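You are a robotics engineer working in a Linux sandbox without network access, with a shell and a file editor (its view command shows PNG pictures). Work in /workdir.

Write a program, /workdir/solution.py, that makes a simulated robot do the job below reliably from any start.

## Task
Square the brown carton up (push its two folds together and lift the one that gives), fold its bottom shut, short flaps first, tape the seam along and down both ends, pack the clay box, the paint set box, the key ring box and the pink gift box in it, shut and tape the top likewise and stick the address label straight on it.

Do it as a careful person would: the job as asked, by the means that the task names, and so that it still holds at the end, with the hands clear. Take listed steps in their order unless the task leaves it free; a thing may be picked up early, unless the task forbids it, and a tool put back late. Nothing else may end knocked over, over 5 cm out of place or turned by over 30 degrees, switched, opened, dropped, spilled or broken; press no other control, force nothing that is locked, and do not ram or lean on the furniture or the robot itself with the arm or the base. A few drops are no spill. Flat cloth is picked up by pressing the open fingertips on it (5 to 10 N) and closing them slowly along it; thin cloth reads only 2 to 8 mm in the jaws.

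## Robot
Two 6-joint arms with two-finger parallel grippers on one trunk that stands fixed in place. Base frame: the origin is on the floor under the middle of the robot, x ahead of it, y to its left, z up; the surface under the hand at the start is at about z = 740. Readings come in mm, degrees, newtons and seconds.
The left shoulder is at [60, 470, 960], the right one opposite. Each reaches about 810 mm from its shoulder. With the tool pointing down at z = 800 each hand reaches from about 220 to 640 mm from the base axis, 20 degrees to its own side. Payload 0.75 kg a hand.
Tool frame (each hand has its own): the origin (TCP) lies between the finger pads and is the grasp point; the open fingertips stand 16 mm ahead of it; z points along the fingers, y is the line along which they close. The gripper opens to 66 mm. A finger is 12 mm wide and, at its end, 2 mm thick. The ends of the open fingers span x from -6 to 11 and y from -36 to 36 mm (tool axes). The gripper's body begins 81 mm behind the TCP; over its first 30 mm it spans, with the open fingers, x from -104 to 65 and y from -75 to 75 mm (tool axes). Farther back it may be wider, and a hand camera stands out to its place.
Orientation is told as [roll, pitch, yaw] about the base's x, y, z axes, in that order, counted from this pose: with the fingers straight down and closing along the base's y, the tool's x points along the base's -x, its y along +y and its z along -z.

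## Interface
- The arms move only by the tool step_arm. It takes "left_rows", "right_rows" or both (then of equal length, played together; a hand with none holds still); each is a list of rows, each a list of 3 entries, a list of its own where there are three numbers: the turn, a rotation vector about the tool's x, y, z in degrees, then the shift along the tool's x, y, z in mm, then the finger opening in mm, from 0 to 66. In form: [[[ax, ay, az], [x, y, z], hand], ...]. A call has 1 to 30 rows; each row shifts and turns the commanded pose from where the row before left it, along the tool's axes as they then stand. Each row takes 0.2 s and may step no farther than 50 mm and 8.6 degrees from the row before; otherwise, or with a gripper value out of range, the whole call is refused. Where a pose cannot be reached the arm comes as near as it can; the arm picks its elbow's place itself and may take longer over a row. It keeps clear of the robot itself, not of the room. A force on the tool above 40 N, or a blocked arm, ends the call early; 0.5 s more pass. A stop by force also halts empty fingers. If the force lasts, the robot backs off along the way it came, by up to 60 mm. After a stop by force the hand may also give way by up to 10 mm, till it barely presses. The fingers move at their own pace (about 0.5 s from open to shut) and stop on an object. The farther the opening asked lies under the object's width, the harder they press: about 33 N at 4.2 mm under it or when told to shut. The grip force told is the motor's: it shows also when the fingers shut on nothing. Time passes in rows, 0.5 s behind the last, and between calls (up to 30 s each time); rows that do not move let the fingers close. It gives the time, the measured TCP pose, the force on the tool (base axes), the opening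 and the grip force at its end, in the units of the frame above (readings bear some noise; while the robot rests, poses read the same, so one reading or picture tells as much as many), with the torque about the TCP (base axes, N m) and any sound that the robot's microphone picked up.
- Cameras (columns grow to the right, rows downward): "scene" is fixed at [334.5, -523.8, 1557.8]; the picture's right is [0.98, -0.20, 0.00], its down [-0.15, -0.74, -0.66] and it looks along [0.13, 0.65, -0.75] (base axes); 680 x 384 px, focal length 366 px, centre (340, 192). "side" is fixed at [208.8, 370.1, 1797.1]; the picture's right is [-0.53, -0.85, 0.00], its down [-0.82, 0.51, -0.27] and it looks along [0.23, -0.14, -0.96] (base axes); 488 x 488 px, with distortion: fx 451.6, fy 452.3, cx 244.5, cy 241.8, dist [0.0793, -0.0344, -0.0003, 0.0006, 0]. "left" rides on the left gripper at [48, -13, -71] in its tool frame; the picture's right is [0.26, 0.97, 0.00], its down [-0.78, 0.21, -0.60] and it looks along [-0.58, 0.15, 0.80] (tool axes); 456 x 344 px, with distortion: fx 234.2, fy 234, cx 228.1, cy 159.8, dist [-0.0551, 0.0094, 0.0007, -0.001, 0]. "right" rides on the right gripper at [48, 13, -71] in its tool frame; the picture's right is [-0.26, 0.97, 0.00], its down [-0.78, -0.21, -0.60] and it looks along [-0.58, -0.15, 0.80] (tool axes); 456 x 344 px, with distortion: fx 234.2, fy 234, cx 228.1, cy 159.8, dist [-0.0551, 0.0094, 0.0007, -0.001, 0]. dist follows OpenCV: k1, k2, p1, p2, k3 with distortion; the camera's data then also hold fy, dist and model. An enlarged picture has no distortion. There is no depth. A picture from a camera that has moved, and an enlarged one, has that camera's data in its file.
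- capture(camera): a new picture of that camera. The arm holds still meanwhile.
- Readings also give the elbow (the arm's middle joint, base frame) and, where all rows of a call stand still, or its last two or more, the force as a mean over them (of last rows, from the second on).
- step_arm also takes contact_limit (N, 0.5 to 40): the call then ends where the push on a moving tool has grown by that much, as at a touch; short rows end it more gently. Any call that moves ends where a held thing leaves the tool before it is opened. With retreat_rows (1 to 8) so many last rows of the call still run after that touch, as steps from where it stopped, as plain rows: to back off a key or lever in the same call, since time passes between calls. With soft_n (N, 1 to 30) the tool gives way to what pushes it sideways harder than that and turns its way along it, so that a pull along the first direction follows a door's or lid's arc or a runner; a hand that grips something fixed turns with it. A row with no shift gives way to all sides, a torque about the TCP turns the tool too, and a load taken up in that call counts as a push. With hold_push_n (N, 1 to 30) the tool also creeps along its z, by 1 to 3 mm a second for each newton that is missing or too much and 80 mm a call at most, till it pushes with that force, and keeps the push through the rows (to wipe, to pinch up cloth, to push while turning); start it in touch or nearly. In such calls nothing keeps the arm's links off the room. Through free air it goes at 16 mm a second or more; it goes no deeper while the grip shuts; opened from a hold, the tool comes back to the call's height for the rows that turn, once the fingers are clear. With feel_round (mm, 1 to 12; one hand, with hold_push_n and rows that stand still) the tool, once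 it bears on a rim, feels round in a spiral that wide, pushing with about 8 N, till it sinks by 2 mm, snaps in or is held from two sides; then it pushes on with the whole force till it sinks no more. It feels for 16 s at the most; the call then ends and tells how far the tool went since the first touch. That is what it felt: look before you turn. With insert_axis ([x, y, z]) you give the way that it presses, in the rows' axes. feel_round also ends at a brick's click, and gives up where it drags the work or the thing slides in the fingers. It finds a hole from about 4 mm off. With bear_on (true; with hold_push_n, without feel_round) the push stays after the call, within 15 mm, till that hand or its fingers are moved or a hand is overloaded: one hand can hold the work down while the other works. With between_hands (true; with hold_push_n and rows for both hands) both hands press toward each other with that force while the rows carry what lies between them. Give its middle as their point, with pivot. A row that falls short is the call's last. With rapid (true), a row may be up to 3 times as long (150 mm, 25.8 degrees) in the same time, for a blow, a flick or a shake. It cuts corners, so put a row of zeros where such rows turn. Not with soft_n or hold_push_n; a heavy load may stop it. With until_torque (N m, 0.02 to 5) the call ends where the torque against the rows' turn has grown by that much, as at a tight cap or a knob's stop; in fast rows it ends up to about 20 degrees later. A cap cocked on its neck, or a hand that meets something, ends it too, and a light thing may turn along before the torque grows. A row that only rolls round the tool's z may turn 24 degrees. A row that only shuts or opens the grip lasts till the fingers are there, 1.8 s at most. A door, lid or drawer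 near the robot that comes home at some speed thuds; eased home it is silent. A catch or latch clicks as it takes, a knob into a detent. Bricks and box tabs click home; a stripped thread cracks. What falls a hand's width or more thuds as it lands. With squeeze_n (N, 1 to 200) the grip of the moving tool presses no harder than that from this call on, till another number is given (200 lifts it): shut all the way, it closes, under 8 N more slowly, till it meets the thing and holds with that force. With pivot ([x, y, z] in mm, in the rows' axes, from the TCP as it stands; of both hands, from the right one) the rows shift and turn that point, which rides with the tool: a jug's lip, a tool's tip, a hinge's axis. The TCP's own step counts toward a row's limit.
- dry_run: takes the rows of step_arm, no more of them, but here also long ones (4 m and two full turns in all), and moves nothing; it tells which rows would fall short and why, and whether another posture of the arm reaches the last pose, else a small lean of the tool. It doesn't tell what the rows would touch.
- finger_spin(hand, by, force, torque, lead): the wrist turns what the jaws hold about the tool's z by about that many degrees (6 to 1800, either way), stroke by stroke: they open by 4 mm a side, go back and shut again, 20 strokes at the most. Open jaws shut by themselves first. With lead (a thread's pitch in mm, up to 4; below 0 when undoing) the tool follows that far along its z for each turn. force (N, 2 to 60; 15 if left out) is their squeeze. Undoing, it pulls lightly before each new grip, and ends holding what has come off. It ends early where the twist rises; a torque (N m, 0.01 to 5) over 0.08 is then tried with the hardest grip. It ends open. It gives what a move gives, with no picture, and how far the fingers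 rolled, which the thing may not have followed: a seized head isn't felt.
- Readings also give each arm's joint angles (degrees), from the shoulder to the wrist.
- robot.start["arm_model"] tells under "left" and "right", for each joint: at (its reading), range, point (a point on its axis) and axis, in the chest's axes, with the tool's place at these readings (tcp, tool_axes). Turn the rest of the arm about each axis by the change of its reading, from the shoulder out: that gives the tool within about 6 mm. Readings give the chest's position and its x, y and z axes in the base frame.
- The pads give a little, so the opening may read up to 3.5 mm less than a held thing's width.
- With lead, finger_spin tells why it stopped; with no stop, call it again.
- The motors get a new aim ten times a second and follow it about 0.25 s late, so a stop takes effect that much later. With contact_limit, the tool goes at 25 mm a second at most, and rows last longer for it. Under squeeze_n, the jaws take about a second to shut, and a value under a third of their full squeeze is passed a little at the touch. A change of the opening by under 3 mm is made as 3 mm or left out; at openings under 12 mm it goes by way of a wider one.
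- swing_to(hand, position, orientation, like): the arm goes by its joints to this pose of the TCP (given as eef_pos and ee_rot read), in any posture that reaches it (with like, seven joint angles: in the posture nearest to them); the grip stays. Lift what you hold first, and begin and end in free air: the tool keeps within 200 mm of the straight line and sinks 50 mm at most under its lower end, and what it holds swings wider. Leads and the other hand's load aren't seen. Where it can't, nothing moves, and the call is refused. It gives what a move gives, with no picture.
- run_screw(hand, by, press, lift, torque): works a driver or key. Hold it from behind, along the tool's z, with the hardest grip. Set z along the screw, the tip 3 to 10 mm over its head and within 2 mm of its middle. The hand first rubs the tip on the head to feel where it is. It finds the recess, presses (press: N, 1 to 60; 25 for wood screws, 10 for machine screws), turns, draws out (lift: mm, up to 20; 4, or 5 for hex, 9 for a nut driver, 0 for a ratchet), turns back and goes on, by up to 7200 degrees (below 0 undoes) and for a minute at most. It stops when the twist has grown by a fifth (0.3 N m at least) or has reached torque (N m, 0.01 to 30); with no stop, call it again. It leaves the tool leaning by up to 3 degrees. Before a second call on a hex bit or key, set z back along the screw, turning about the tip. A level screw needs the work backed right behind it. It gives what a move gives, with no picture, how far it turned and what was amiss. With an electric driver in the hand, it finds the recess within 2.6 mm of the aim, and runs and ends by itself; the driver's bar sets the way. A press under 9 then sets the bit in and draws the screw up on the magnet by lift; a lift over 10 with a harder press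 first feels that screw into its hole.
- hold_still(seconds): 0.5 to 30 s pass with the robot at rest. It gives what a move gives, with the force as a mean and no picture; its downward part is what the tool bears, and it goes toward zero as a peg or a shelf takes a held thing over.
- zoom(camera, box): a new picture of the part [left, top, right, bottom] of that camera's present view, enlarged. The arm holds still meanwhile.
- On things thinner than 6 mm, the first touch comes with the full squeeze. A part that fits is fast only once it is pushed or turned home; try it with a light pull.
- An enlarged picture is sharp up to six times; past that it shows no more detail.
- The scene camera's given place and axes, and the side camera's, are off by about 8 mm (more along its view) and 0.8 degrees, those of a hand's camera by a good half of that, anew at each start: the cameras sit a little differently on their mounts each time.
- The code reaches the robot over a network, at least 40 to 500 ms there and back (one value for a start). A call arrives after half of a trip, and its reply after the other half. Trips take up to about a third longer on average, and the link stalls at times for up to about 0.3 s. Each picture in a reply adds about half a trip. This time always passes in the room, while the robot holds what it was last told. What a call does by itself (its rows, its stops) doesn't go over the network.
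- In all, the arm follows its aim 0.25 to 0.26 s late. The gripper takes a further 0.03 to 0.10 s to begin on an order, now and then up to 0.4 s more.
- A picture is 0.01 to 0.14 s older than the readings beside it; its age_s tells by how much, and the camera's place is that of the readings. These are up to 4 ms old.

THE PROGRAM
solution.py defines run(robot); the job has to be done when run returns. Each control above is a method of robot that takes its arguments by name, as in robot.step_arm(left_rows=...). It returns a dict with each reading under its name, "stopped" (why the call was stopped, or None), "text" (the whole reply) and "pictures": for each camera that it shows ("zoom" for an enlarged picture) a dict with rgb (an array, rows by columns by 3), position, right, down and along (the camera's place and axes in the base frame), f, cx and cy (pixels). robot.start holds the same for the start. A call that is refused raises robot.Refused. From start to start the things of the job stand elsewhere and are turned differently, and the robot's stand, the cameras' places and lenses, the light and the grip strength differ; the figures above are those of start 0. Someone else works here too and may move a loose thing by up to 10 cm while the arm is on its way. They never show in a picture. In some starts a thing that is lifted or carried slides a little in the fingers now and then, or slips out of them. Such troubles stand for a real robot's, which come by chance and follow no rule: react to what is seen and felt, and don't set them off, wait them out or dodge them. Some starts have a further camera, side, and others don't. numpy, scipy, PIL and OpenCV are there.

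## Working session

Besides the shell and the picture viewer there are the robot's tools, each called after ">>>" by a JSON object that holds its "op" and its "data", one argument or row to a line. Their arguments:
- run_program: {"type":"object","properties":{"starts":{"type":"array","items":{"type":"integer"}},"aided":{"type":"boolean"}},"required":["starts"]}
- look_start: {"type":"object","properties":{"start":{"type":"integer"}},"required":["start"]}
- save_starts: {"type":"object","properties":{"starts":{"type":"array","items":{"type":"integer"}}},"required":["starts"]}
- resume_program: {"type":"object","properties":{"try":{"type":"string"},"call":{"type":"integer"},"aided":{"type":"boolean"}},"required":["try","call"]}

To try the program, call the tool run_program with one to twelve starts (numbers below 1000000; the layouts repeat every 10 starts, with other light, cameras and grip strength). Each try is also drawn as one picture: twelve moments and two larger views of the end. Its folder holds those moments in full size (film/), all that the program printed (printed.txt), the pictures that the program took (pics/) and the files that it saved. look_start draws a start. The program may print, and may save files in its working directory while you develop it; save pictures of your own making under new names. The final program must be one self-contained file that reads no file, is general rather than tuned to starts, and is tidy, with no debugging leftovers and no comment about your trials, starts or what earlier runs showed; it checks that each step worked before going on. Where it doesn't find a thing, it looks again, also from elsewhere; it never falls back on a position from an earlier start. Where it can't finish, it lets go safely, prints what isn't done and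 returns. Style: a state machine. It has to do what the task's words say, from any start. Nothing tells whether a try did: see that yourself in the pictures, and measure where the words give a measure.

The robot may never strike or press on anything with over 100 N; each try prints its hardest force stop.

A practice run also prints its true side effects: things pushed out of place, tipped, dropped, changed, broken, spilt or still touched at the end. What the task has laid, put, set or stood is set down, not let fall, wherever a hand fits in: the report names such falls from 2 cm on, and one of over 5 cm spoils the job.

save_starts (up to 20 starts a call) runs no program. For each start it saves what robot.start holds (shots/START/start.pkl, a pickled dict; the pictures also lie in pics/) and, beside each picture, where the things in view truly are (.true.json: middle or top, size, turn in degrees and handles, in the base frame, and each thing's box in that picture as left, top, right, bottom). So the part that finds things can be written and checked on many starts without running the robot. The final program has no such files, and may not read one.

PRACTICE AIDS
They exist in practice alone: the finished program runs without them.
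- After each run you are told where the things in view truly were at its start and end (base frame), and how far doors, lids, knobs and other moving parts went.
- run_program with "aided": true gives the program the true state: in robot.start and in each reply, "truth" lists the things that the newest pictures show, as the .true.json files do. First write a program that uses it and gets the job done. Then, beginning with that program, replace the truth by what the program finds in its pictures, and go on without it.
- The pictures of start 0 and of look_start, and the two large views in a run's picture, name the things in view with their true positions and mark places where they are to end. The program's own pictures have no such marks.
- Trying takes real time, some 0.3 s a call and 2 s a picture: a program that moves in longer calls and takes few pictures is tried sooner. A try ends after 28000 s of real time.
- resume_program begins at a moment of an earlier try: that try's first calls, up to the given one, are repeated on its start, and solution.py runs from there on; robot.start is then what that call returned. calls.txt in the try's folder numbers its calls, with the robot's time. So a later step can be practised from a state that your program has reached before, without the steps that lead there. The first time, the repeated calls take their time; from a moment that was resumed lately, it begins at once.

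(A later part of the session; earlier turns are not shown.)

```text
truly, parts that move: brown carton back bottom flap turns from 90 (shut) to 0 (open) degrees: 0 at the start, -4.1 to 90.7 on the way, 89.9 at the end; brown carton back wall turns from 90 (shut) to 0 (open) degrees: 178 at the start, 73.5 to 178 on the way, 92.5 at the end; brown carton front bottom flap turns from 90 (shut) to 0 (open) degrees: 0 at the start, 0 to 90.8 on the way, 89.9 at the end; brown carton left bottom flap turns from 90 (shut) to 0 (open) degrees: 0 at the start, -0.4 to 172 on the way, 89.7 at the end; brown carton left wall turns from 90 (shut) to 0 (open) degrees: 2 at the start, 2 to 106.5 on the way, 87.5 at the end; brown carton back top flap turns from 90 (shut) to 0 (open) degrees: 0 at the start, -113.2 to 1.3 on the way, -57.4 at the end; brown carton front top flap turns from 90 (shut) to 0 (open) degrees: 0 at the start, -118.5 to 3.6 on the way, -60 at the end; brown carton left top flap turns from 90 (shut) to 0 (open) degrees: 0 at the start, 0 to 141.6 on the way, 85.6 at the end
crease: a short flap is not folded against its wall
crease: a short flap is not folded against its wall
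crease: a short flap is not folded against its wall
crease: a short flap is not folded against its wall
crease: a short flap is not folded against its wall
crease: a short flap is not folded against its wall
crease: a short flap is not folded against its wall
Not done: shut and tape its top; stick the label on
ended in true_up

start 93: the program ran to its end; ended at 1265 s after 644 calls; force stops 0; side effects: none; picture: runs/127_start93/film.png
truly, at the start (base frame, mm): clay box middle [466.0, 301.0, 765.0], turned -167.0 degrees; brown carton inside top [417.0, 118.0, 818.0], turned -106.0 degrees; paint set box middle [453.0, 380.0, 763.0], turned -174.0 degrees; key ring box middle [439.0, 458.0, 761.0], turned -164.0 degrees; pink gift box middle [425.0, 537.0, 767.0], turned -177.0 degrees; address label middle [423.0, -260.0, 815.0], turned -94.0 degrees; red tape gun middle [457.0, -412.0, 769.0], turned -2.0 degrees; order ware board middle [450.0, 420.0, 744.0], turned -170.0 degrees; orange t-shirt middle [694.0, -658.0, 772.0], its own corners (two of the hem, then the upper outer ends) [[690.0, -579.0, 741.0], [698.0, -651.0, 741.0], [596.0, -707.0, 741.0], [771.0, -603.0, 741.0]], the middle of its top edge [672.0, -742.0, 745.0], 21% lying open; door lever middle [89.0, 671.0, 1021.0], turned to -0.0 degrees (shut 0.0, open 40.0); brown carton left bottom flap middle [387.0, 162.0, 748.0], turned to 0.0 degrees (shut 90.0, open 0.0); label feeder middle [449.0, -262.0, 777.0], turned -94.0 degrees; brown carton front bottom flap middle [374.0, 129.0, 742.0], turned to 0.0 degrees (shut 90.0, open 0.0); brown carton left wall middle [469.0, 139.0, 748.0], turned to 2.0 degrees (shut 90.0, open 0.0)
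truly, at the end (base frame, mm): brown carton middle [331.0, -13.0, 793.0], turned 137.0 degrees; clay box middle [388.0, 80.0, 762.0], turned 137.0 degrees; paint set box middle [357.0, 24.0, 761.0], turned 137.0 degrees; key ring box middle [359.0, 30.0, 787.0], turned 137.0 degrees; pink gift box middle [396.0, 70.0, 795.0], turned 133.0 degrees; address label middle [423.0, -260.0, 815.0], turned -94.0 degrees; brown carton front top flap middle [308.0, -37.0, 862.0], turned to -61.0 degrees (shut 90.0, open 0.0); brown carton right top flap middle [328.0, 97.0, 842.0], turned to 85.9 degrees (shut 90.0, open 0.0); brown carton back top flap middle [452.0, 127.0, 865.0], turned to -55.4 degrees (shut 90.0, open 0.0); brown carton left top flap middle [434.0, -7.0, 830.0], turned to 104.9 degrees (shut 90.0, open 0.0); brown carton right wall middle [299.0, 122.0, 793.0], turned to 87.4 degrees (shut 90.0, open 0.0); brown carton back wall middle [431.0, 103.0, 792.0], turned to 92.6 degrees (shut 90.0, open 0.0); brown carton left wall middle [462.0, -31.0, 793.0], turned to 87.4 degrees (shut 90.0, open 0.0); brown carton right bottom flap middle [328.0, 96.0, 746.0], turned to 89.7 degrees (shut 90.0, open 0.0); brown carton front bottom flap middle [357.0, 15.0, 742.0], turned to 89.9 degrees (shut 90.0, open 0.0); brown carton left bottom flap middle [433.0, -6.0, 746.0], turned to 89.7 degrees (shut 90.0, open 0.0)
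truly, parts that move: door lever turns from 0 (shut) to 40 (open) degrees: -0 at the start, -0 to -0 on the way, -0 at the end; brown carton left bottom flap turns from 90 (shut) to 0 (open) degrees: 0 at the start, -0.1 to 172 on the way, 89.7 at the end; brown carton front bottom flap turns from 90 (shut) to 0 (open) degrees: 0 at the start, -1.5 to 90.7 on the way, 89.9 at the end; brown carton left wall turns from 90 (shut) to 0 (open) degrees: 2 at the start, 2 to 109 on the way, 87.4 at the end; brown carton back bottom flap turns from 90 (shut) to 0 (open) degrees: 0 at the start, -3.1 to 90.7 on the way, 89.9 at the end; brown carton left top flap turns from 90 (shut) to 0 (open) degrees: 0 at the start, 0 to 172 on the way, 104.9 at the end; brown carton front top flap turns from 90 (shut) to 0 (open) degrees: 0 at the start, -120.6 to 2.4 on the way, -61 at the end; brown carton right bottom flap turns from 90 (shut) to 0 (open) degrees: -0 at the start, -1.2 to 172 on the way, 89.7 at the end
crease: a short flap is not folded against its wall
crease: a short flap is not folded against its wall
crease: a short flap is not folded against its wall
crease: a short flap is not folded against its wall
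crease: a short flap is not folded against its wall
crease: a short flap is not folded against its wall
crease: a short flap is not folded against its wall
Not done: shut and tape its top; stick the label on
ended in true_up

start 94: the program ran to its end; ended at 1065 s after 593 calls; force stops 0; side effects: none; picture: runs/127_start94/film.png
truly, at the start (base frame, mm): brown carton middle [430.0, 100.0, 742.0], turned -90.0 degrees; clay box middle [341.0, 411.0, 765.0], turned 111.0 degrees; brown carton inside top [385.0, 100.0, 818.0], turned -90.0 degrees; paint set box middle [417.0, 436.0, 763.0], turned 104.0 degrees; key ring box middle [493.0, 461.0, 761.0], turned 114.0 degrees; pink gift box middle [568.0, 487.0, 767.0], turned 101.0 degrees; address label middle [469.0, -250.0, 815.0], turned -90.0 degrees; red tape gun middle [454.0, -405.0, 769.0], turned 0.0 degrees; brown carton left bottom flap middle [345.0, 135.0, 748.0], turned to 0.0 degrees (shut 90.0, open 0.0); order ware board middle [456.0, 444.0, 744.0], turned 108.0 degrees; brown carton left wall middle [430.0, 135.0, 748.0], turned to 2.0 degrees (shut 90.0, open 0.0); brown carton front bottom flap middle [341.0, 100.0, 742.0], turned to 0.0 degrees (shut 90.0, open 0.0); orange t-shirt middle [694.0, -658.0, 772.0], its own corners (two of the hem, then the upper outer ends) [[689.0, -579.0, 741.0], [698.0, -651.0, 741.0], [596.0, -708.0, 741.0], [771.0, -604.0, 741.0]], the middle of its top edge [672.0, -742.0, 745.0], 21% lying open; brown carton left top flap middle [515.0, 135.0, 748.0], turned to 0.0 degrees (shut 90.0, open 0.0); label feeder middle [495.0, -250.0, 777.0], turned -90.0 degrees; brown carton front top flap middle [519.0, 100.0, 742.0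], turned to 0.0 degrees (shut 90.0, open 0.0)
truly, at the end (base frame, mm): brown carton middle [371.0, -95.0, 793.0], turned 140.0 degrees; clay box middle [447.0, -19.0, 762.0], turned 142.0 degrees; paint set box middle [400.0, -56.0, 761.0], turned 143.0 degrees; key ring box middle [402.0, -54.0, 787.0], turned 140.0 degrees; pink gift box middle [436.0, -11.0, 795.0], turned 51.0 degrees; address label middle [469.0, -250.0, 815.0], turned -90.0 degrees; brown carton left top flap middle [474.0, -83.0, 832.0], turned to 101.5 degrees (shut 90.0, open 0.0); brown carton right top flap middle [361.0, 15.0, 829.0], turned to 105.1 degrees (shut 90.0, open 0.0); brown carton left wall middle [504.0, -105.0, 792.0], turned to 87.5 degrees (shut 90.0, open 0.0); brown carton right wall middle [332.0, 38.0, 792.0], turned to 87.5 degrees (shut 90.0, open 0.0); brown carton back top flap middle [485.0, 51.0, 865.0], turned to -54.5 degrees (shut 90.0, open 0.0); brown carton front top flap middle [350.0, -120.0, 863.0], turned to -58.6 degrees (shut 90.0, open 0.0); brown carton back wall middle [465.0, 27.0, 792.0], turned to 92.5 degrees (shut 90.0, open 0.0); brown carton left bottom flap middle [474.0, -82.0, 745.0], turned to 89.7 degrees (shut 90.0, open 0.0); brown carton right bottom flap middle [362.0, 15.0, 746.0], turned to 89.7 degrees (shut 90.0, open 0.0); brown carton back bottom flap middle [440.0, -2.0, 742.0], turned to 89.9 degrees (shut 90.0, open 0.0)
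truly, parts that move: brown carton left bottom flap turns from 90 (shut) to 0 (open) degrees: 0 at the start, -1.1 to 172 on the way, 89.7 at the end; brown carton left wall turns from 90 (shut) to 0 (open) degrees: 2 at the start, 2 to 107.7 on the way, 87.5 at the end; brown carton front bottom flap turns from 90 (shut) to 0 (open) degrees: 0 at the start, -4.2 to 90.7 on the way, 89.9 at the end; brown carton left top flap turns from 90 (shut) to 0 (open) degrees: 0 at the start, 0 to 172 on the way, 101.5 at the end; brown carton front top flap turns from 90 (shut) to 0 (open) degrees: 0 at the start, -116.9 to 1.7 on the way, -58.6 at the end; door lever turns from 0 (shut) to 40 (open) degrees: -0 at the start, -0 to -0 on the way, -0 at the end; brown carton back bottom flap turns from 90 (shut) to 0 (open) degrees: 0 at the start, -1.7 to 90.7 on the way, 89.9 at the end; brown carton back wall turns from 90 (shut) to 0 (open) degrees: 178 at the start, 72.3 to 178 on the way, 92.5 at the end
crease: a short flap is not folded against its wall
crease: a short flap is not folded against its wall
crease: a short flap is not folded against its wall
crease: a short flap is not folded against its wall
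ended in shut

start 95: the program ran to its end; ended at 1204 s after 655 calls; force stops 0; side effects: none; picture: runs/127_start95/film.png
truly, at the start (base frame, mm): brown carton middle [480.0, 100.0, 742.0], turned -90.0 degrees; clay box middle [462.0, 573.0, 765.0], turned 0.0 degrees; brown carton inside top [435.0, 100.0, 818.0], turned -90.0 degrees; paint set box middle [458.0, 494.0, 763.0], turned -7.0 degrees; key ring box middle [454.0, 414.0, 761.0], turned 3.0 degrees; pink gift box middle [451.0, 334.0, 767.0], turned -10.0 degrees; address label middle [519.0, -250.0, 815.0], turned -90.0 degrees; brown carton back bottom flap middle [391.0, -50.0, 751.0], turned to 0.0 degrees (shut 90.0, open 0.0); brown carton front bottom flap middle [391.0, 100.0, 742.0], turned to 0.0 degrees (shut 90.0, open 0.0); brown carton back wall middle [480.0, -50.0, 751.0], turned to 178.0 degrees (shut 90.0, open 0.0); brown carton left bottom flap middle [395.0, 135.0, 748.0], turned to 0.0 degrees (shut 90.0, open 0.0); order ware board middle [451.0, 454.0, 744.0], turned -3.0 degrees; brown carton left wall middle [480.0, 135.0, 748.0], turned to 2.0 degrees (shut 90.0, open 0.0); brown carton back top flap middle [569.0, -50.0, 751.0], turned to 0.0 degrees (shut 90.0, open 0.0); brown carton front top flap middle [569.0, 100.0, 742.0], turned to 0.0 degrees (shut 90.0, open 0.0); brown carton left top flap middle [565.0, 135.0, 748.0], turned to 0.0 degrees (shut 90.0, open 0.0)
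truly, at the end (base frame, mm): brown carton middle [345.0, -20.0, 793.0], turned 137.0 degrees; clay box middle [401.0, 74.0, 762.0], turned -41.0 degrees; brown carton inside top [397.0, 36.0, 748.0], turned 137.0 degrees; paint set box middle [370.0, 21.0, 761.0], turned -43.0 degrees; key ring box middle [374.0, 23.0, 787.0], turned -43.0 degrees; pink gift box middle [408.0, 65.0, 796.0], turned -43.0 degrees; address label middle [519.0, -250.0, 815.0], turned -90.0 degrees; brown carton front top flap middle [323.0, -44.0, 862.0], turned to -60.7 degrees (shut 90.0, open 0.0); brown carton right top flap middle [342.0, 90.0, 842.0], turned to 85.9 degrees (shut 90.0, open 0.0); brown carton back top flap middle [467.0, 121.0, 863.0], turned to -57.9 degrees (shut 90.0, open 0.0); brown carton left top flap middle [449.0, -13.0, 830.0], turned to 103.9 degrees (shut 90.0, open 0.0); brown carton right wall middle [313.0, 115.0, 793.0], turned to 87.4 degrees (shut 90.0, open 0.0); brown carton back wall middle [445.0, 97.0, 792.0], turned to 92.6 degrees (shut 90.0, open 0.0); brown carton left wall middle [477.0, -37.0, 793.0], turned to 87.4 degrees (shut 90.0, open 0.0); brown carton right bottom flap middle [342.0, 90.0, 746.0], turned to 89.7 degrees (shut 90.0, open 0.0); brown carton front bottom flap middle [371.0, 8.0, 742.0], turned to 89.9 degrees (shut 90.0, open 0.0)
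truly, parts that move: brown carton back bottom flap turns from 90 (shut) to 0 (open) degrees: 0 at the start, -3.5 to 90.7 on the way, 89.9 at the end; brown carton front bottom flap turns from 90 (shut) to 0 (open) degrees: 0 at the start, 0 to 90.7 on the way, 89.9 at the end; brown carton back wall turns from 90 (shut) to 0 (open) degrees: 178 at the start, 69.7 to 178 on the way, 92.6 at the end; brown carton left bottom flap turns from 90 (shut) to 0 (open) degrees: 0 at the start, -0.2 to 172 on the way, 89.7 at the end; brown carton left wall turns from 90 (shut) to 0 (open) degrees: 2 at the start, 2 to 110.3 on the way, 87.4 at the end; brown carton back top flap turns from 90 (shut) to 0 (open) degrees: 0 at the start, -114.7 to 1.4 on the way, -57.9 at the end; brown carton front top flap turns from 90 (shut) to 0 (open) degrees: 0 at the start, -120.2 to 3.6 on the way, -60.7 at the end; brown carton left top flap turns from 90 (shut) to 0 (open) degrees: 0 at the start, 0 to 172 on the way, 103.9 at the end
crease: a short flap is not folded against its wall
crease: a short flap is not folded against its wall
crease: a short flap is not folded against its wall
crease: a short flap is not folded against its wall
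crease: a short flap is not folded against its wall
crease: a short flap is not folded against its wall
crease: a short flap is not folded against its wall
Not done: shut and tape its top; stick the label on
ended in true_up

start 96: the program ran to its end; ended at 1030 s after 594 calls; force stops 2, the hardest at 44 N; side effects: carton right is still touched; carton left is still touched; carton left top is still touched; carton right top is still touched; picture: runs/127_start96/film.png
truly, at the start (base frame, mm): brown carton middle [430.0, 100.0, 742.0], turned -90.0 degrees; clay box middle [434.0, 284.0, 765.0], turned 179.0 degrees; brown carton inside top [385.0, 100.0, 818.0], turned -90.0 degrees; paint set box middle [439.0, 364.0, 763.0], turned 172.0 degrees; key ring box middle [445.0, 444.0, 761.0], turned -178.0 degrees; pink gift box middle [451.0, 524.0, 767.0], turned 169.0 degrees; address label middle [469.0, -250.0, 815.0], turned -90.0 degrees; brown carton back bottom flap middle [341.0, -50.0, 751.0], turned to 0.0 degrees (shut 90.0, open 0.0); brown carton front bottom flap middle [341.0, 100.0, 742.0], turned to 0.0 degrees (shut 90.0, open 0.0); brown carton left bottom flap middle [345.0, 135.0, 748.0], turned to 0.0 degrees (shut 90.0, open 0.0); brown carton back wall middle [430.0, -50.0, 751.0], turned to 178.0 degrees (shut 90.0, open 0.0); brown carton left wall middle [430.0, 135.0, 748.0], turned to 2.0 degrees (shut 90.0, open 0.0); order ware board middle [447.0, 404.0, 744.0], turned 176.0 degrees; brown carton back top flap middle [519.0, -50.0, 751.0], turned to 0.0 degrees (shut 90.0, open 0.0); brown carton front top flap middle [519.0, 100.0, 742.0], turned to 0.0 degrees (shut 90.0, open 0.0); brown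 carton left top flap middle [515.0, 135.0, 748.0], turned to 0.0 degrees (shut 90.0, open 0.0)
truly, at the end (base frame, mm): brown carton middle [353.0, -40.0, 793.0], turned 138.0 degrees; clay box middle [450.0, 41.0, 763.0], turned 139.0 degrees; brown carton inside top [405.0, 16.0, 748.0], turned 138.0 degrees; paint set box middle [371.0, 7.0, 760.0], turned 140.0 degrees; key ring box middle [385.0, 2.0, 786.0], turned 136.0 degrees; pink gift box middle [426.0, 39.0, 797.0], turned 137.0 degrees; address label middle [469.0, -250.0, 815.0], turned -90.0 degrees; brown carton right top flap middle [324.0, 90.0, 801.0], turned to 172.0 degrees (shut 90.0, open 0.0); brown carton left top flap middle [467.0, -42.0, 809.0], turned to 141.4 degrees (shut 90.0, open 0.0); brown carton right wall middle [320.0, 94.0, 793.0], turned to 87.4 degrees (shut 90.0, open 0.0); brown carton left wall middle [485.0, -57.0, 793.0], turned to 87.4 degrees (shut 90.0, open 0.0); brown carton right bottom flap middle [349.0, 69.0, 746.0], turned to 89.7 degrees (shut 90.0, open 0.0); brown carton left bottom flap middle [456.0, -32.0, 746.0], turned to 89.6 degrees (shut 90.0, open 0.0); brown carton back wall middle [452.0, 77.0, 792.0], turned to 92.6 degrees (shut 90.0, open 0.0); brown carton back bottom flap middle [426.0, 49.0, 742.0], turned to 89.9 degrees (shut 90.0, open 0.0); brown carton front bottom flap middle [379.0, -12.0, 742.0], turned to 89.9 degrees (shut 90.0, open 0.0)
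truly, parts that move: brown carton back bottom flap turns from 90 (shut) to 0 (open) degrees: 0 at the start, -3 to 90.7 on the way, 89.9 at the end; brown carton front bottom flap turns from 90 (shut) to 0 (open) degrees: 0 at the start, -1.1 to 90.6 on the way, 89.9 at the end; brown carton left bottom flap turns from 90 (shut) to 0 (open) degrees: 0 at the start, -0.3 to 172 on the way, 89.6 at the end; brown carton back wall turns from 90 (shut) to 0 (open) degrees: 178 at the start, 70.5 to 178 on the way, 92.6 at the end; brown carton left wall turns from 90 (shut) to 0 (open) degrees: 2 at the start, 2 to 109.5 on the way, 87.4 at the end; brown carton back top flap turns from 90 (shut) to 0 (open) degrees: 0 at the start, -113.2 to 1.7 on the way, -56.7 at the end; brown carton front top flap turns from 90 (shut) to 0 (open) degrees: 0 at the start, -118.7 to 2.9 on the way, -59.2 at the end; brown carton left top flap turns from 90 (shut) to 0 (open) degrees: 0 at the start, 0 to 141.4 on the way, 141.4 at the end
centre_box: the clay box is not between the fingers
centre_box: stopped in row 1 (left hand): the force on the tool passed its limit at 42 N (the readings are from after the stop); the commanded pose is now the measured one
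centre_box: stopped in row 1 (left hand): the force on the tool passed its limit at 44 N (the readings are from after the stop); the commanded pose is now the measured one
crease: a short flap is not folded against its wall
crease: a short flap is not folded against its wall
crease: a short flap is not folded against its wall
crease: a short flap is not folded against its wall
crease: a short flap is not folded against its wall
ended in recover

start 97: the program ran to its end; ended at 1377 s after 678 calls; force stops 2, the hardest at 41 N; side effects: none; picture: runs/127_start97/film.png
truly, at the start (base frame, mm): brown carton middle [449.0, 88.0, 742.0], turned -80.0 degrees; clay box middle [425.0, 521.0, 765.0], turned 32.0 degrees; brown carton inside top [405.0, 80.0, 818.0], turned -80.0 degrees; paint set box middle [463.0, 451.0, 763.0], turned 25.0 degrees; key ring box middle [501.0, 380.0, 761.0], turned 35.0 degrees; pink gift box middle [540.0, 310.0, 767.0], turned 22.0 degrees; address label middle [440.0, -252.0, 815.0], turned -91.0 degrees; brown carton front bottom flap middle [362.0, 72.0, 742.0], turned to 0.0 degrees (shut 90.0, open 0.0); brown carton left bottom flap middle [359.0, 107.0, 748.0], turned to 0.0 degrees (shut 90.0, open 0.0); brown carton back bottom flap middle [388.0, -75.0, 751.0], turned to 0.0 degrees (shut 90.0, open 0.0); brown carton left wall middle [443.0, 122.0, 748.0], turned to 2.0 degrees (shut 90.0, open 0.0); brown carton back wall middle [475.0, -60.0, 751.0], turned to 178.0 degrees (shut 90.0, open 0.0); order ware board middle [478.0, 413.0, 744.0], turned 29.0 degrees; brown carton left top flap middle [527.0, 137.0, 748.0], turned to 0.0 degrees (shut 90.0, open 0.0); brown carton front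 top flap middle [537.0, 103.0, 742.0], turned to 0.0 degrees (shut 90.0, open 0.0); brown carton back top flap middle [563.0, -44.0, 751.0], turned to 0.0 degrees (shut 90.0, open 0.0)
truly, at the end (base frame, mm): brown carton middle [370.0, -97.0, 792.0], turned 140.0 degrees; clay box middle [424.0, -3.0, 762.0], turned -39.0 degrees; brown carton inside top [419.0, -38.0, 748.0], turned 140.0 degrees; paint set box middle [396.0, -80.0, 761.0], turned -39.0 degrees; key ring box middle [408.0, -46.0, 765.0], turned 137.0 degrees; pink gift box middle [432.0, -11.0, 795.0], turned 49.0 degrees; address label middle [440.0, -252.0, 815.0], turned -91.0 degrees; brown carton left top flap middle [473.0, -85.0, 833.0], turned to 99.7 degrees (shut 90.0, open 0.0); brown carton right top flap middle [361.0, 13.0, 832.0], turned to 100.1 degrees (shut 90.0, open 0.0); brown carton left wall middle [503.0, -108.0, 792.0], turned to 87.4 degrees (shut 90.0, open 0.0); brown carton right wall middle [331.0, 36.0, 792.0], turned to 87.4 degrees (shut 90.0, open 0.0); brown carton back top flap middle [484.0, 49.0, 864.0], turned to -57.0 degrees (shut 90.0, open 0.0); brown carton front top flap middle [349.0, -123.0, 862.0], turned to -60.6 degrees (shut 90.0, open 0.0); brown carton back wall middle [464.0, 25.0, 792.0], turned to 92.6 degrees (shut 90.0, open 0.0); brown carton left bottom flap middle [472.0, -85.0, 745.0], turned to 89.7 degrees (shut 90.0, open 0.0); brown carton right bottom flap middle [361.0, 12.0, 745.0], turned to 89.7 degrees (shut 90.0, open 0.0)
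truly, parts that move: brown carton front bottom flap turns from 90 (shut) to 0 (open) degrees: 0 at the start, -2.4 to 90.6 on the way, 90 at the end; brown carton left bottom flap turns from 90 (shut) to 0 (open) degrees: 0 at the start, -0.3 to 172 on the way, 89.7 at the end; brown carton back bottom flap turns from 90 (shut) to 0 (open) degrees: 0 at the start, -1.9 to 90.7 on the way, 90 at the end; brown carton left wall turns from 90 (shut) to 0 (open) degrees: 2 at the start, 2 to 110.7 on the way, 87.4 at the end; brown carton back wall turns from 90 (shut) to 0 (open) degrees: 178 at the start, 69.3 to 178 on the way, 92.6 at the end; brown carton left top flap turns from 90 (shut) to 0 (open) degrees: 0 at the start, 0 to 172 on the way, 99.7 at the end; brown carton front top flap turns from 90 (shut) to 0 (open) degrees: 0 at the start, -119.1 to 3.6 on the way, -60.6 at the end; brown carton back top flap turns from 90 (shut) to 0 (open) degrees: 0 at the start, -112 to 1.5 on the way, -57 at the end
inspect_tape: the tape has gaps
centre_box: the paint set box is not between the fingers
centre_box: stopped in row 1 (left hand): the force on the tool passed its limit at 40 N (the readings are from after the stop); the commanded pose is now the measured one
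centre_box: stopped in row 1 (left hand): the force on the tool passed its limit at 41 N (the readings are from after the stop); the commanded pose is now the measured one
ended in shut

start 98: the program ran to its end; ended at 880 s after 476 calls; force stops 0; side effects: none; picture: runs/127_start98/film.png
truly, at the start (base frame, mm): brown carton middle [380.0, 100.0, 742.0], turned -90.0 degrees; clay box middle [383.0, 292.0, 765.0], turned 176.0 degrees; brown carton inside top [335.0, 100.0, 818.0], turned -90.0 degrees; paint set box middle [392.0, 372.0, 763.0], turned 169.0 degrees; key ring box middle [402.0, 451.0, 761.0], turned 179.0 degrees; pink gift box middle [412.0, 531.0, 767.0], turned 166.0 degrees; address label middle [419.0, -250.0, 815.0], turned -90.0 degrees; brown carton back bottom flap middle [291.0, -50.0, 751.0], turned to 0.0 degrees (shut 90.0, open 0.0); brown carton back wall middle [380.0, -50.0, 751.0], turned to 178.0 degrees (shut 90.0, open 0.0); order ware board middle [402.0, 411.0, 744.0], turned 173.0 degrees; brown carton front bottom flap middle [291.0, 100.0, 742.0], turned to 0.0 degrees (shut 90.0, open 0.0); brown carton left bottom flap middle [295.0, 135.0, 748.0], turned to 0.0 degrees (shut 90.0, open 0.0); brown carton right wall middle [380.0, -85.0, 744.0], turned to 2.0 degrees (shut 90.0, open 0.0); brown carton left wall middle [380.0, 135.0, 748.0], turned to 2.0 degrees (shut 90.0, open 0.0); brown carton back top flap middle [469.0, -50.0, 751.0], turned to 0.0 degrees (shut 90.0, open 0.0); brown carton front top flap middle [469.0, 100.0, 742.0], turned to 0.0 degrees (shut 90.0, open 0.0)
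truly, at the end (base frame, mm): brown carton middle [365.0, -92.0, 792.0], turned 140.0 degrees; clay box middle [443.0, -14.0, 762.0], turned 142.0 degrees; brown carton inside top [414.0, -34.0, 748.0], turned 140.0 degrees; paint set box middle [393.0, -54.0, 761.0], turned 142.0 degrees; key ring box middle [395.0, -49.0, 787.0], turned 140.0 degrees; pink gift box middle [427.0, -4.0, 795.0], turned 140.0 degrees; address label middle [419.0, -250.0, 815.0], turned -90.0 degrees; brown carton left top flap middle [468.0, -81.0, 831.0], turned to 101.8 degrees (shut 90.0, open 0.0); brown carton right top flap middle [356.0, 18.0, 831.0], turned to 101.9 degrees (shut 90.0, open 0.0); brown carton left wall middle [497.0, -104.0, 792.0], turned to 87.4 degrees (shut 90.0, open 0.0); brown carton right wall middle [327.0, 41.0, 792.0], turned to 87.4 degrees (shut 90.0, open 0.0); brown carton back top flap middle [480.0, 53.0, 864.0], turned to -56.7 degrees (shut 90.0, open 0.0); brown carton front top flap middle [344.0, -118.0, 862.0], turned to -59.8 degrees (shut 90.0, open 0.0); brown carton back wall middle [459.0, 29.0, 792.0], turned to 92.6 degrees (shut 90.0, open 0.0); brown carton left bottom flap middle [467.0, -80.0, 745.0], turned to 89.8 degrees (shut 90.0, open 0.0); brown carton right bottom flap middle [357.0, 17.0, 746.0], turned to 89.8 degrees (shut 90.0, open 0.0)
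truly, parts that move: brown carton back bottom flap turns from 90 (shut) to 0 (open) degrees: 0 at the start, -3.2 to 90.7 on the way, 90 at the end; brown carton back wall turns from 90 (shut) to 0 (open) degrees: 178 at the start, 71.5 to 178 on the way, 92.6 at the end; brown carton front bottom flap turns from 90 (shut) to 0 (open) degrees: 0 at the start, 0 to 90.7 on the way, 90.1 at the end; brown carton left bottom flap turns from 90 (shut) to 0 (open) degrees: 0 at the start, -0.3 to 172 on the way, 89.8 at the end; brown carton right wall turns from 90 (shut) to 0 (open) degrees: 2 at the start, 2 to 108.5 on the way, 87.4 at the end; brown carton left wall turns from 90 (shut) to 0 (open) degrees: 2 at the start, 2 to 108.5 on the way, 87.4 at the end; brown carton back top flap turns from 90 (shut) to 0 (open) degrees: 0 at the start, -112.8 to 1.4 on the way, -56.7 at the end; brown carton front top flap turns from 90 (shut) to 0 (open) degrees: 0 at the start, -118.9 to 2.1 on the way, -59.8 at the end
ended in shut

start 133: the program ran to its end; ended at 1154 s after 617 calls; force stops 0; side effects: none; picture: runs/127_start133/film.png
truly, at the start (base frame, mm): brown carton middle [460.0, 105.0, 742.0], turned -106.0 degrees; clay box middle [467.0, 301.0, 765.0], turned -167.0 degrees; brown carton inside top [417.0, 117.0, 818.0], turned -106.0 degrees; paint set box middle [453.0, 380.0, 763.0], turned -174.0 degrees; key ring box middle [439.0, 458.0, 761.0], turned -164.0 degrees; pink gift box middle [425.0, 537.0, 767.0], turned -177.0 degrees; address label middle [423.0, -260.0, 815.0], turned -94.0 degrees; brown carton back bottom flap middle [334.0, -15.0, 751.0], turned to 0.0 degrees (shut 90.0, open 0.0); brown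 carton back wall middle [420.0, -39.0, 751.0], turned to 178.0 degrees (shut 90.0, open 0.0); brown carton front bottom flap middle [374.0, 129.0, 742.0], turned to 0.0 degrees (shut 90.0, open 0.0); brown carton left bottom flap middle [387.0, 162.0, 748.0], turned to 0.0 degrees (shut 90.0, open 0.0); brown carton back top flap middle [505.0, -63.0, 751.0], turned to 0.0 degrees (shut 90.0, open 0.0); brown carton left wall middle [469.0, 139.0, 748.0], turned to 2.0 degrees (shut 90.0, open 0.0); order ware board middle [451.0, 420.0, 744.0], turned -170.0 degrees; door lever middle [89.0, 671.0, 1021.0], turned to -0.0 degrees (shut 0.0, open 40.0); brown carton front top flap middle [545.0, 82.0, 742.0], turned to 0.0 degrees (shut 90.0, open 0.0)
truly, at the end (base frame, mm): brown carton middle [326.0, -15.0, 793.0], turned 134.0 degrees; clay box middle [386.0, 80.0, 762.0], turned 137.0 degrees; brown carton inside top [381.0, 38.0, 748.0], turned 134.0 degrees; paint set box middle [368.0, 5.0, 760.0], turned 137.0 degrees; key ring box middle [360.0, 26.0, 785.0], turned 135.0 degrees; pink gift box middle [398.0, 69.0, 795.0], turned 135.0 degrees; address label middle [423.0, -260.0, 815.0], turned -94.0 degrees; brown carton front top flap middle [303.0, -38.0, 863.0], turned to -60.0 degrees (shut 90.0, open 0.0); brown carton right top flap middle [329.0, 95.0, 842.0], turned to 85.8 degrees (shut 90.0, open 0.0); brown carton back top flap middle [455.0, 119.0, 865.0], turned to -55.4 degrees (shut 90.0, open 0.0); brown carton left top flap middle [430.0, -14.0, 830.0], turned to 104.6 degrees (shut 90.0, open 0.0); brown carton right wall middle [301.0, 121.0, 793.0], turned to 87.4 degrees (shut 90.0, open 0.0); brown carton left wall middle [457.0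, -39.0, 793.0], turned to 87.4 degrees (shut 90.0, open 0.0); brown carton back wall middle [432.0, 97.0, 792.0], turned to 92.6 degrees (shut 90.0, open 0.0); brown carton right bottom flap middle [329.0, 95.0, 746.0], turned to 89.7 degrees (shut 90.0, open 0.0); brown carton front bottom flap middle [354.0, 12.0, 742.0], turned to 89.9 degrees (shut 90.0, open 0.0)
truly, parts that move: brown carton back bottom flap turns from 90 (shut) to 0 (open) degrees: 0 at the start, -2.7 to 90.9 on the way, 89.9 at the end; brown carton back wall turns from 90 (shut) to 0 (open) degrees: 178 at the start, 73 to 178 on the way, 92.6 at the end; brown carton front bottom flap turns from 90 (shut) to 0 (open) degrees: 0 at the start, 0 to 90.9 on the way, 89.9 at the end; brown carton left bottom flap turns from 90 (shut) to 0 (open) degrees: 0 at the start, -0.5 to 170.1 on the way, 89.7 at the end; brown carton back top flap turns from 90 (shut) to 0 (open) degrees: 0 at the start, -110.6 to 1.4 on the way, -55.4 at the end; brown carton left wall turns from 90 (shut) to 0 (open) degrees: 2 at the start, 2 to 107 on the way, 87.4 at the end; door lever turns from 0 (shut) to 40 (open) degrees: -0 at the start, -0 to -0 on the way, -0 at the end; brown carton front top flap turns from 90 (shut) to 0 (open) degrees: 0 at the start, -119.7 to 2.3 on the way, -60 at the end
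crease: a short flap is not folded against its wall
crease: a short flap is not folded against its wall
crease: a short flap is not folded against its wall
crease: a short flap is not folded against its wall
crease: a short flap is not folded against its wall
crease: a short flap is not folded against its wall
crease: a short flap is not folded against its wall
Not done: shut and tape its top; stick the label on
ended in true_up
```

```bash
cd /workdir; cp dev/clean_125.py solution.py
for s in 90 91 96; do echo == $s; awk '/STATE centre_box/{f=1} /STATE take_box/{if(f) c++; f=0} f&&c<2' runs/127_start$s/log.txt | grep -v "truth\|NOTE" | cut -c1-150; done
```

```text
== 90
320 STATE centre_box t 701.6 tries 0
324    fit 3 [416.9  52.  140.3 753.4] doubt [0.2 0.2 0.3 0.6] share 0.88 327
324    BOXES clay s-10 w30 z12 y2 t3; O [387.5  39. ]
326   L1933 l e[3.2 1.6 4.6] o61.6 F[ 1 -2  4] q[72 59]
327   L1934 l e[ 1.1  2.4 -4.1] o61.6 F[-2  6  2] q[72 59]
328   L1934 l e[-0.7  0.3 -4. ] o61.6 F[  6 -10  -4] q[72 59]
329   L1934 l e[-1.6  0.2 -3.5] o61.6 F[ 0 -1 -6] q[72 59]
330   L1935 l e[-0.  -2.7  2.9] o61.6 F[ 0 -1  3] q[73 55]
331   L1937 l e[ 2.8 -2.6  3.4] o51.3 F[  9 -12  -4] q[75 50]
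332   L1938 l e[ 2.8 -2.6  3.4] o51.3 F[  9 -11  -5] q[75 50]
333   L1940 l e[-1.2 -5.   2.9] o51.3 F[ 0 -1  4] q[79 49]
334   L1941 l e[-0.5 -4.5  2. ] o58.3 F[-1 -1  3] q[79 49]
335   L1941 l e[-2.3 -0.8 -1.1] o58.3 F[ 3 -4 -4] q[67 74]
335 STATE centre_box t 725.8 tries 0
339    fit 3 [404.8  64.6 137.8 748.9] doubt [0.3 0.2 0.3 0.7] share 0.86 301
339    BOXES clay s-14 w28 z6 y-1 t3; O [376.  54.]
361 STATE centre_box t 769.5 tries 0
365    fit 3 [365.3  20.1 139.4 750.4] doubt [0.4 0.3 0.4 0.8] share 0.64 166
365    BOXES clay s-14 w28 z6 y-1 t3; pain s-13 w-33 z10 y2 t3; O [375.  54.]
367   L1933 l e[ 2.3 -0.5  1.5] o52.1 F[ 2 -2  3] q[81 47]
368   L1934 l e[ 0.7  1.3 -2.7] o52.1 F[  8 -12  -4] q[82 46]
369   L1934 l e[ 0.1  0.5 -1.7] o52.1 F[ 4 -5 -6] q[82 46]
370   L1934 l e[-0.3  0.4 -1.9] o52.1 F[ 7 -7 -6] q[82 46]
371   L1935 l e[-3.5 -2.2  2.7] o51.7 F[-3  2  6] q[83 42]
372   L1937 l e[-1.7 -2.2  2.6] o41.0 F[-5  7  4] q[81 43]
373   L1938 l e[-1.1 -2.6  3. ] o41.0 F[-5  5  5] q[81 43]
374   L1940 l e[ 0.7 -0.4  2.2] o40.9 F[ 4 -6  7] q[85 41]
375   L1941 l e[-1.1  0.3  0.4] o47.9 F[ 1 -2  3] q[86 41]
376   L1941 l e[-1.2 -1.3 -2.5] o47.9 F[ 0  0 -5] q[73 67]
376 STATE centre_box t 792.8 tries 0
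380    fit 3 [359.3  28.5 139.9 747.1] doubt [0.3 0.3 0.4 0.7] share 0.63 166
380    BOXES clay s-14 w29 z6 y-1 t3; pain s-3 w-31 z7 y2 t0; O [375.  54.]
== 91
317 STATE centre_box t 637.6 tries 0
321    fit 3 [401.3  58.2 138.3 751.6] doubt [0.5 0.4 0.7 1.4] share 0.59 121
321    BOXES clay s13 w28 z18 y0 t17; O [383.5  34. ]
342 STATE centre_box t 670.1 tries 0
346    fit 3 [376.3  -0.7 140.3 751.2] doubt [0.4 0.5 0.7 1.2] share 0.43 87
346    BOXES clay s13 w32 z17 y0 t16; pain s-16 w-34 z18 y3 t15; O [383.  36.]
348   L1933 l e[-0.7 -1.6  1.8] o52.1 F[ 1 -3  4] q[74 49]
349   L1934 l e[ 0.8  1.4 -1. ] o52.1 F[ 3 -3  3] q[75 49]
350   L1934 l e[ 1.6  0.9 -1.9] o52.1 F[-8 11  2] q[74 49]
351   L1934 l e[-0.6 -1.4 -1.2] o52.1 F[  7 -10  -5] q[74 49]
352   L1935 l e[-0.7 -2.8  3. ] o51.9 F[ 0 -1  7] q[75 46]
353   L1937 l e[-0.9 -2.6  2.1] o40.9 F[-7 11  4] q[73 47]
354   L1938 l e[-1.1 -2.4  2. ] o40.9 F[-8 11  4] q[73 47]
355   L1940 l e[ 1.1 -1.3  2.1] o40.9 F[ 3 -2  4] q[79 44]
356   L1941 l e[ 1.1 -0.8  0.8] o47.9 F[ 1 -2  4] q[79 44]
357   L1941 l e[-3.4 -0.3 -5.1] o47.9 F[ 1 -1 -6] q[67 69]
357 STATE centre_box t 691.3 tries 0
361    fit 3 [362.2  13.4 138.2 750.9] doubt [0.5 0.6 0.5 1.7] share 0.46 97
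361    BOXES clay s14 w33 z15 y0 t13; pain s-17 w-32 z14 y4 t12; O [370.  47.]
== 96
322 STATE centre_box t 632.2 tries 0
326    fit 3 [420.5  41.9 142.8 745.8] doubt [0.4 0.4 0.4 1.2] share 0.77 284
326    BOXES clay s-15 w31 z7 y5 t4; O [390.5  28. ]
328   L1933 l e[ 1.8 -2.8  2.9] o61.6 F[ 2 -2  3] q[67 61]
329   L1934 l e[ 0.3  1.2 -2.9] o61.6 F[  9 -14  -4] q[68 60]
330   L1934 l e[-0.1  0.8 -0.7] o61.6 F[ 3 -6 -5] q[68 60]
331   L1935 l e[-0.  -0.6  3. ] o61.6 F[ 0 -2  3] q[69 57]
332   L1937 l e[-3.3 -7.5 10. ] o0.0 F[  6 -11   2] q[72 52]
333   L1938 l e[-3.1 -7.3  9.4] o0.0 F[  6 -12   2] q[72 52]
333 FAILED centre_box Trouble('the clay box is not between the fingers') 
333 STATE recover t 644.2 tries 0
334   L2046 r e[-1.6 -0.5  2.8] o65.9 F[2 0 0] q[107  90]
335   L2046 l e[-3.3 -8.7 10.6] o20.2 F[ 3 -4  0] q[72 52]
336   L2046 l e[ 0.9  1.8 -1. ] o20.2 F[ 3 -4 -6] q[72 53]
337   L2046 l e[ 1.1  1.9 -1.6] o20.2 F[  7 -11  -6] q[72 57]
338   L2046 l e[ 1.2  3.4 -2.2] o20.2 F[ 1 -1 -7] q[72 62]
339   L2046 l e[ 0.4  2.6 -3.6] o20.2 F[ 2 -2 -6] q[71 66]
340   L2046 l e[ 1.7  1.7 -2.2] o20.2 F[ 1 -1 -5] q[68 72]
341   L2046 l e[ 0.9  1.5 -1.8] o20.2 F[ 1  0 -4] q[63 77]
343 STATE centre_box t 660.2 tries 1
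347    fit 3 [435.4  53.2 139.6 744.3] doubt [0.3 0.3 0.4 0.8] share 0.69 219
347    BOXES clay s-17 w46 z6 y1 t3; O [394.  30.]
349   L1933 l e[ 6.  -5.8 31.4] o63.7 F[-5  2 28] q[68 60]
350 !! step_arm Stopped stopped in row 1 (left hand): the force on the tool passed its limit at 42 N (the readings are from after the stop); the comma
350   L1934 l e[0. 0. 0.] o62.3 F[ 2 -4  4] q[68 60]
350 FAILED centre_box Stopped('stopped in row 1 (left hand): the force on the tool passed its limit at 42 N (the readings are from after the stop); th
350 STATE recover t 667.5 tries 0
351   L2046 r e[0. 0. 0.] o65.9 F[0 0 0] q[107  90]
352   L2046 l e[-4.2 -4.6  0.1] o65.9 F[ 2 -5  1] q[68 60]
353   L2046 l e[-5.2 -2.3 -7.7] o65.9 F[ 0 -1 -6] q[67 62]
354   L2046 l e[-1.   1.4 -9. ] o65.9 F[ 1 -2 -7] q[67 66]
355   L2046 l e[-1.3  1.  -6.8] o65.9 F[ 2 -2 -6] q[65 71]
356   L2046 l e[-0.9  1.4 -6.8] o65.9 F[ 0 -1 -5] q[62 76]
360 STATE centre_box t 682.6 tries 2
364    fit 3 [439.1  50.7 139.5 743.8] doubt [0.3 0.3 0.4 0.8] share 0.69 208
364    BOXES clay s-16 w47 z6 y1 t3; O [397.5  27. ]
366   L1933 l e[ 3.5 -9.6 32.2] o64.1 F[-5  0 32] q[66 61]
367 !! step_arm Stopped stopped in row 1 (left hand): the force on the tool passed its limit at 44 N (the readings are from after the stop); the comma
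367   L1934 l e[0. 0. 0.] o62.3 F[ 3 -5  3] q[66 61]
367 FAILED centre_box Stopped('stopped in row 1 (left hand): the force on the tool passed its limit at 44 N (the readings are from after the stop); th
367 STATE recover t 690.1 tries 0
368   L2046 r e[0. 0. 0.] o65.9 F[-1  0 -1] q[107  90]
369   L2046 l e[-0.6 -1.   0. ] o65.9 F[ 3 -5  0] q[66 61]
370   L2046 l e[-2.5  0.7 -6.8] o65.9 F[ 1 -4 -5] q[66 62]
371   L2046 l e[-0.8  0.4 -6.8] o65.9 F[ 1  0 -5] q[65 66]
372   L2046 l e[-0.9  1.7 -6.9] o65.9 F[ 1 -1 -6] q[64 71]
373   L2046 l e[-2.2  1.8 -6.5] o65.9 F[ 1 -2 -6] q[61 76]
377 STATE centre_box t 705.4 tries 3
381    fit 3 [444.1  48.1 139.  745.4] doubt [0.4 0.3 0.4 0.8] share 0.70 212
381    BOXES clay s-17 w47 z6 y1 t3; O [402.5  24. ]
401 STATE centre_box t 737.7 tries 0
405    fit 3 [360.    9.1 141.5 748.4] doubt [0.4 0.4 0.5 1. ] share 0.67 193
405    BOXES clay s-17 w48 z6 y0 t3; pain s19 w-33 z7 y1 t3; O [399.  22.]
407   L1933 l e[1.  2.  1.1] o51.8 F[0 0 4] q[82 45]
408   L1934 l e[-1.   1.4 -2.2] o51.8 F[-7  8  2] q[82 45]
409   L1934 l e[ 0.4  0.1 -0.6] o51.8 F[-7  9  3] q[81 45]
410   L1935 l e[-0.3 -2.5  3.2] o51.8 F[ 1 -2  4] q[81 42]
411   L1937 l e[-0.3 -4.1  4.6] o41.0 F[-7 10  4] q[79 44]
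412   L1938 l e[ 0.3 -4.4  5.1] o41.0 F[-6  9  4] q[79 44]
413   L1940 l e[-2.  -2.2  4.7] o41.0 F[-8  9  7] q[72 48]
414   L1941 l e[-1.8 -2.5  4.7] o47.9 F[ 3 -4  0] q[72 48]
415   L1941 l e[-0.1 -0.5 -2.5] o47.9 F[ 2 -2 -5] q[57 74]
415 STATE centre_box t 758.5 tries 0
419    fit 3 [374.   -3.8 143.9 751.2] doubt [0.4 0.4 0.5 0.9] share 0.67 178
419    BOXES clay s-16 w48 z6 y0 t3; pain s16 w-30 z6 y0 t3; O [409.    9.5]
```

```bash
cd /workdir; for s in 90 91 92 93 94 95 96 97 98 133; do echo "== $s $(grep BOXES runs/127_start$s/log.txt | tail -1 | cut -c13-150)"; awk '/STATE centre_box/{f=1} f' runs/127_start$s/log.txt | awk '/STATE crease/{g=1} g' | python3 -c "
import sys,re
o=[]
for l in sys.stdin:
    m=re.findall(r' o(-?[\d.]+) F',l)
    if len(m)==2 and max(map(float,m))<45: o.append('/'.join(m))
    if 'truth' in l: o.append('['+' '.join(re.findall(r'[lr]tf=-?\d+',l))+']')
print('    ',*o[:12])"; done
```

```text
== 90  clay s-14 w30 z6 y-1 t3; pain s-2 w-30 z7 y1 t0; key  s0 w-25 z35 y-1 t0; pink s6 w30 z37 y0 t3; O [372.   60.5]
     7.0/24.3 [rtf=104 ltf=76] 6.8/27.0 [rtf=105 ltf=81] 7.0/28.1 [rtf=105 ltf=82] 6.8/27.0 [rtf=105 ltf=84] 6.5/27.4 [rtf=105 ltf=84] 6.5/29.3 [rtf=105 ltf=85]
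== 91  clay s16 w34 z6 y0 t3; pain s-17 w-32 z7 y2 t3; key  s-7 w-27 z34 y-1 t3; pink s5 w30 z38 y-2 t3; O [371.   49.5]
     26.8/6.3 [rtf=85 ltf=94] 27.6/6.7 [rtf=85 ltf=99] 27.7/6.5 [rtf=85 ltf=102] 27.4/6.3 [rtf=85 ltf=103] 27.4/6.5 [rtf=85 ltf=104] 27.0/6.1 [rtf=85 ltf=104]
== 92  clay s-13 w32 z6 y1 t3; pain s-4 w-31 z7 y2 t0; key  s1 w-24 z35 y-1 t0; pink s3 w32 z37 y0 t3; O [374.5  55. ]
     6.6/26.2 [rtf=104 ltf=75] 6.6/26.2 [rtf=105 ltf=81] 7.0/26.6 [rtf=105 ltf=83] 6.6/26.9 [rtf=105 ltf=84] 7.3/25.2 [rtf=105 ltf=85] 7.3/26.2 [rtf=105 ltf=85]
== 93  clay s16 w31 z6 y1 t3; pain s-0 w-31 z7 y0 t0; key  s3 w-26 z35 y0 t0; pink s2 w31 z37 y-1 t3; O [394.  35.]
     26.4/6.8 [rtf=85 ltf=95] 27.9/6.8 [rtf=85 ltf=99] 26.7/7.1 [rtf=85 ltf=102] 28.8/7.4 [rtf=85 ltf=103] 28.8/7.4 [rtf=85 ltf=104] 29.8/7.8 [rtf=85 ltf=104]
== 94  clay s-14 w30 z6 y2 t3; pain s-2 w-29 z7 y3 t0; key  s-1 w-26 z35 y0 t0; pink s6 w28 z37 y1 t3; O [367.5  67. ]
     6.6/25.4 [rtf=104 ltf=74] 7.0/26.9 [rtf=105 ltf=78] 7.0/26.9 [rtf=105 ltf=81] 7.0/28.1 [rtf=105 ltf=82] 7.4/7.0 7.4/7.0
== 95  clay s15 w30 z6 y1 t3; pain s1 w-30 z7 y0 t0; key  s-0 w-26 z35 y0 t0; pink s4 w29 z38 y-1 t3; O [408.  30.]
     25.1/6.2 [rtf=85 ltf=92] 26.7/6.7 [rtf=85 ltf=96] 26.0/6.7 [rtf=85 ltf=98] 27.8/6.9 [rtf=85 ltf=100] 29.4/6.7 [rtf=85 ltf=102] 28.5/6.7 [rtf=85 ltf=103]
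== 96  clay s-16 w49 z6 y1 t3; pain s16 w-29 z6 y1 t3; key  s5 w-24 z34 y-3 t3; pink s4 w31 z37 y0 t3; O [407.5  13. ]
     25.2/24.5 [rtf=88 ltf=77] 7.6/26.6 [ltf=80 rtf=147] 7.6/25.9 [rtf=105 ltf=82] 7.6/26.3 [rtf=105 ltf=84] 7.6/25.9
== 97  clay s15 w30 z6 y1 t3; pain s-12 w-48 z7 y1 t0; key  s0 w-13 z14 y-3 t90; pink s2 w29 z37 y-1 t3; O [391.    6.5]
     7.0/6.8 7.0/6.5
== 98  clay s-13 w34 z6 y2 t3; pain s-0 w-29 z7 y2 t0; key  s2 w-24 z35 y0 t0; pink s7 w31 z37 y0 t3; O [363.5  49.5]
     6.7/6.4 6.7/6.2
== 133  clay s15 w32 z6 y2 t3; pain s-17 w-33 z6 y3 t3; key  s-6 w-24 z34 y0 t3; pink s3 w32 z38 y1 t3; O [383.5  38. ]
     24.6/6.7 [rtf=85 ltf=95] 25.5/6.7 [rtf=85 ltf=100] 26.0/6.9 [rtf=85 ltf=102] 26.0/7.1 [rtf=85 ltf=103] 27.4/7.1 [rtf=85 ltf=104] 27.4/7.4 [rtf=85 ltf=104]
```

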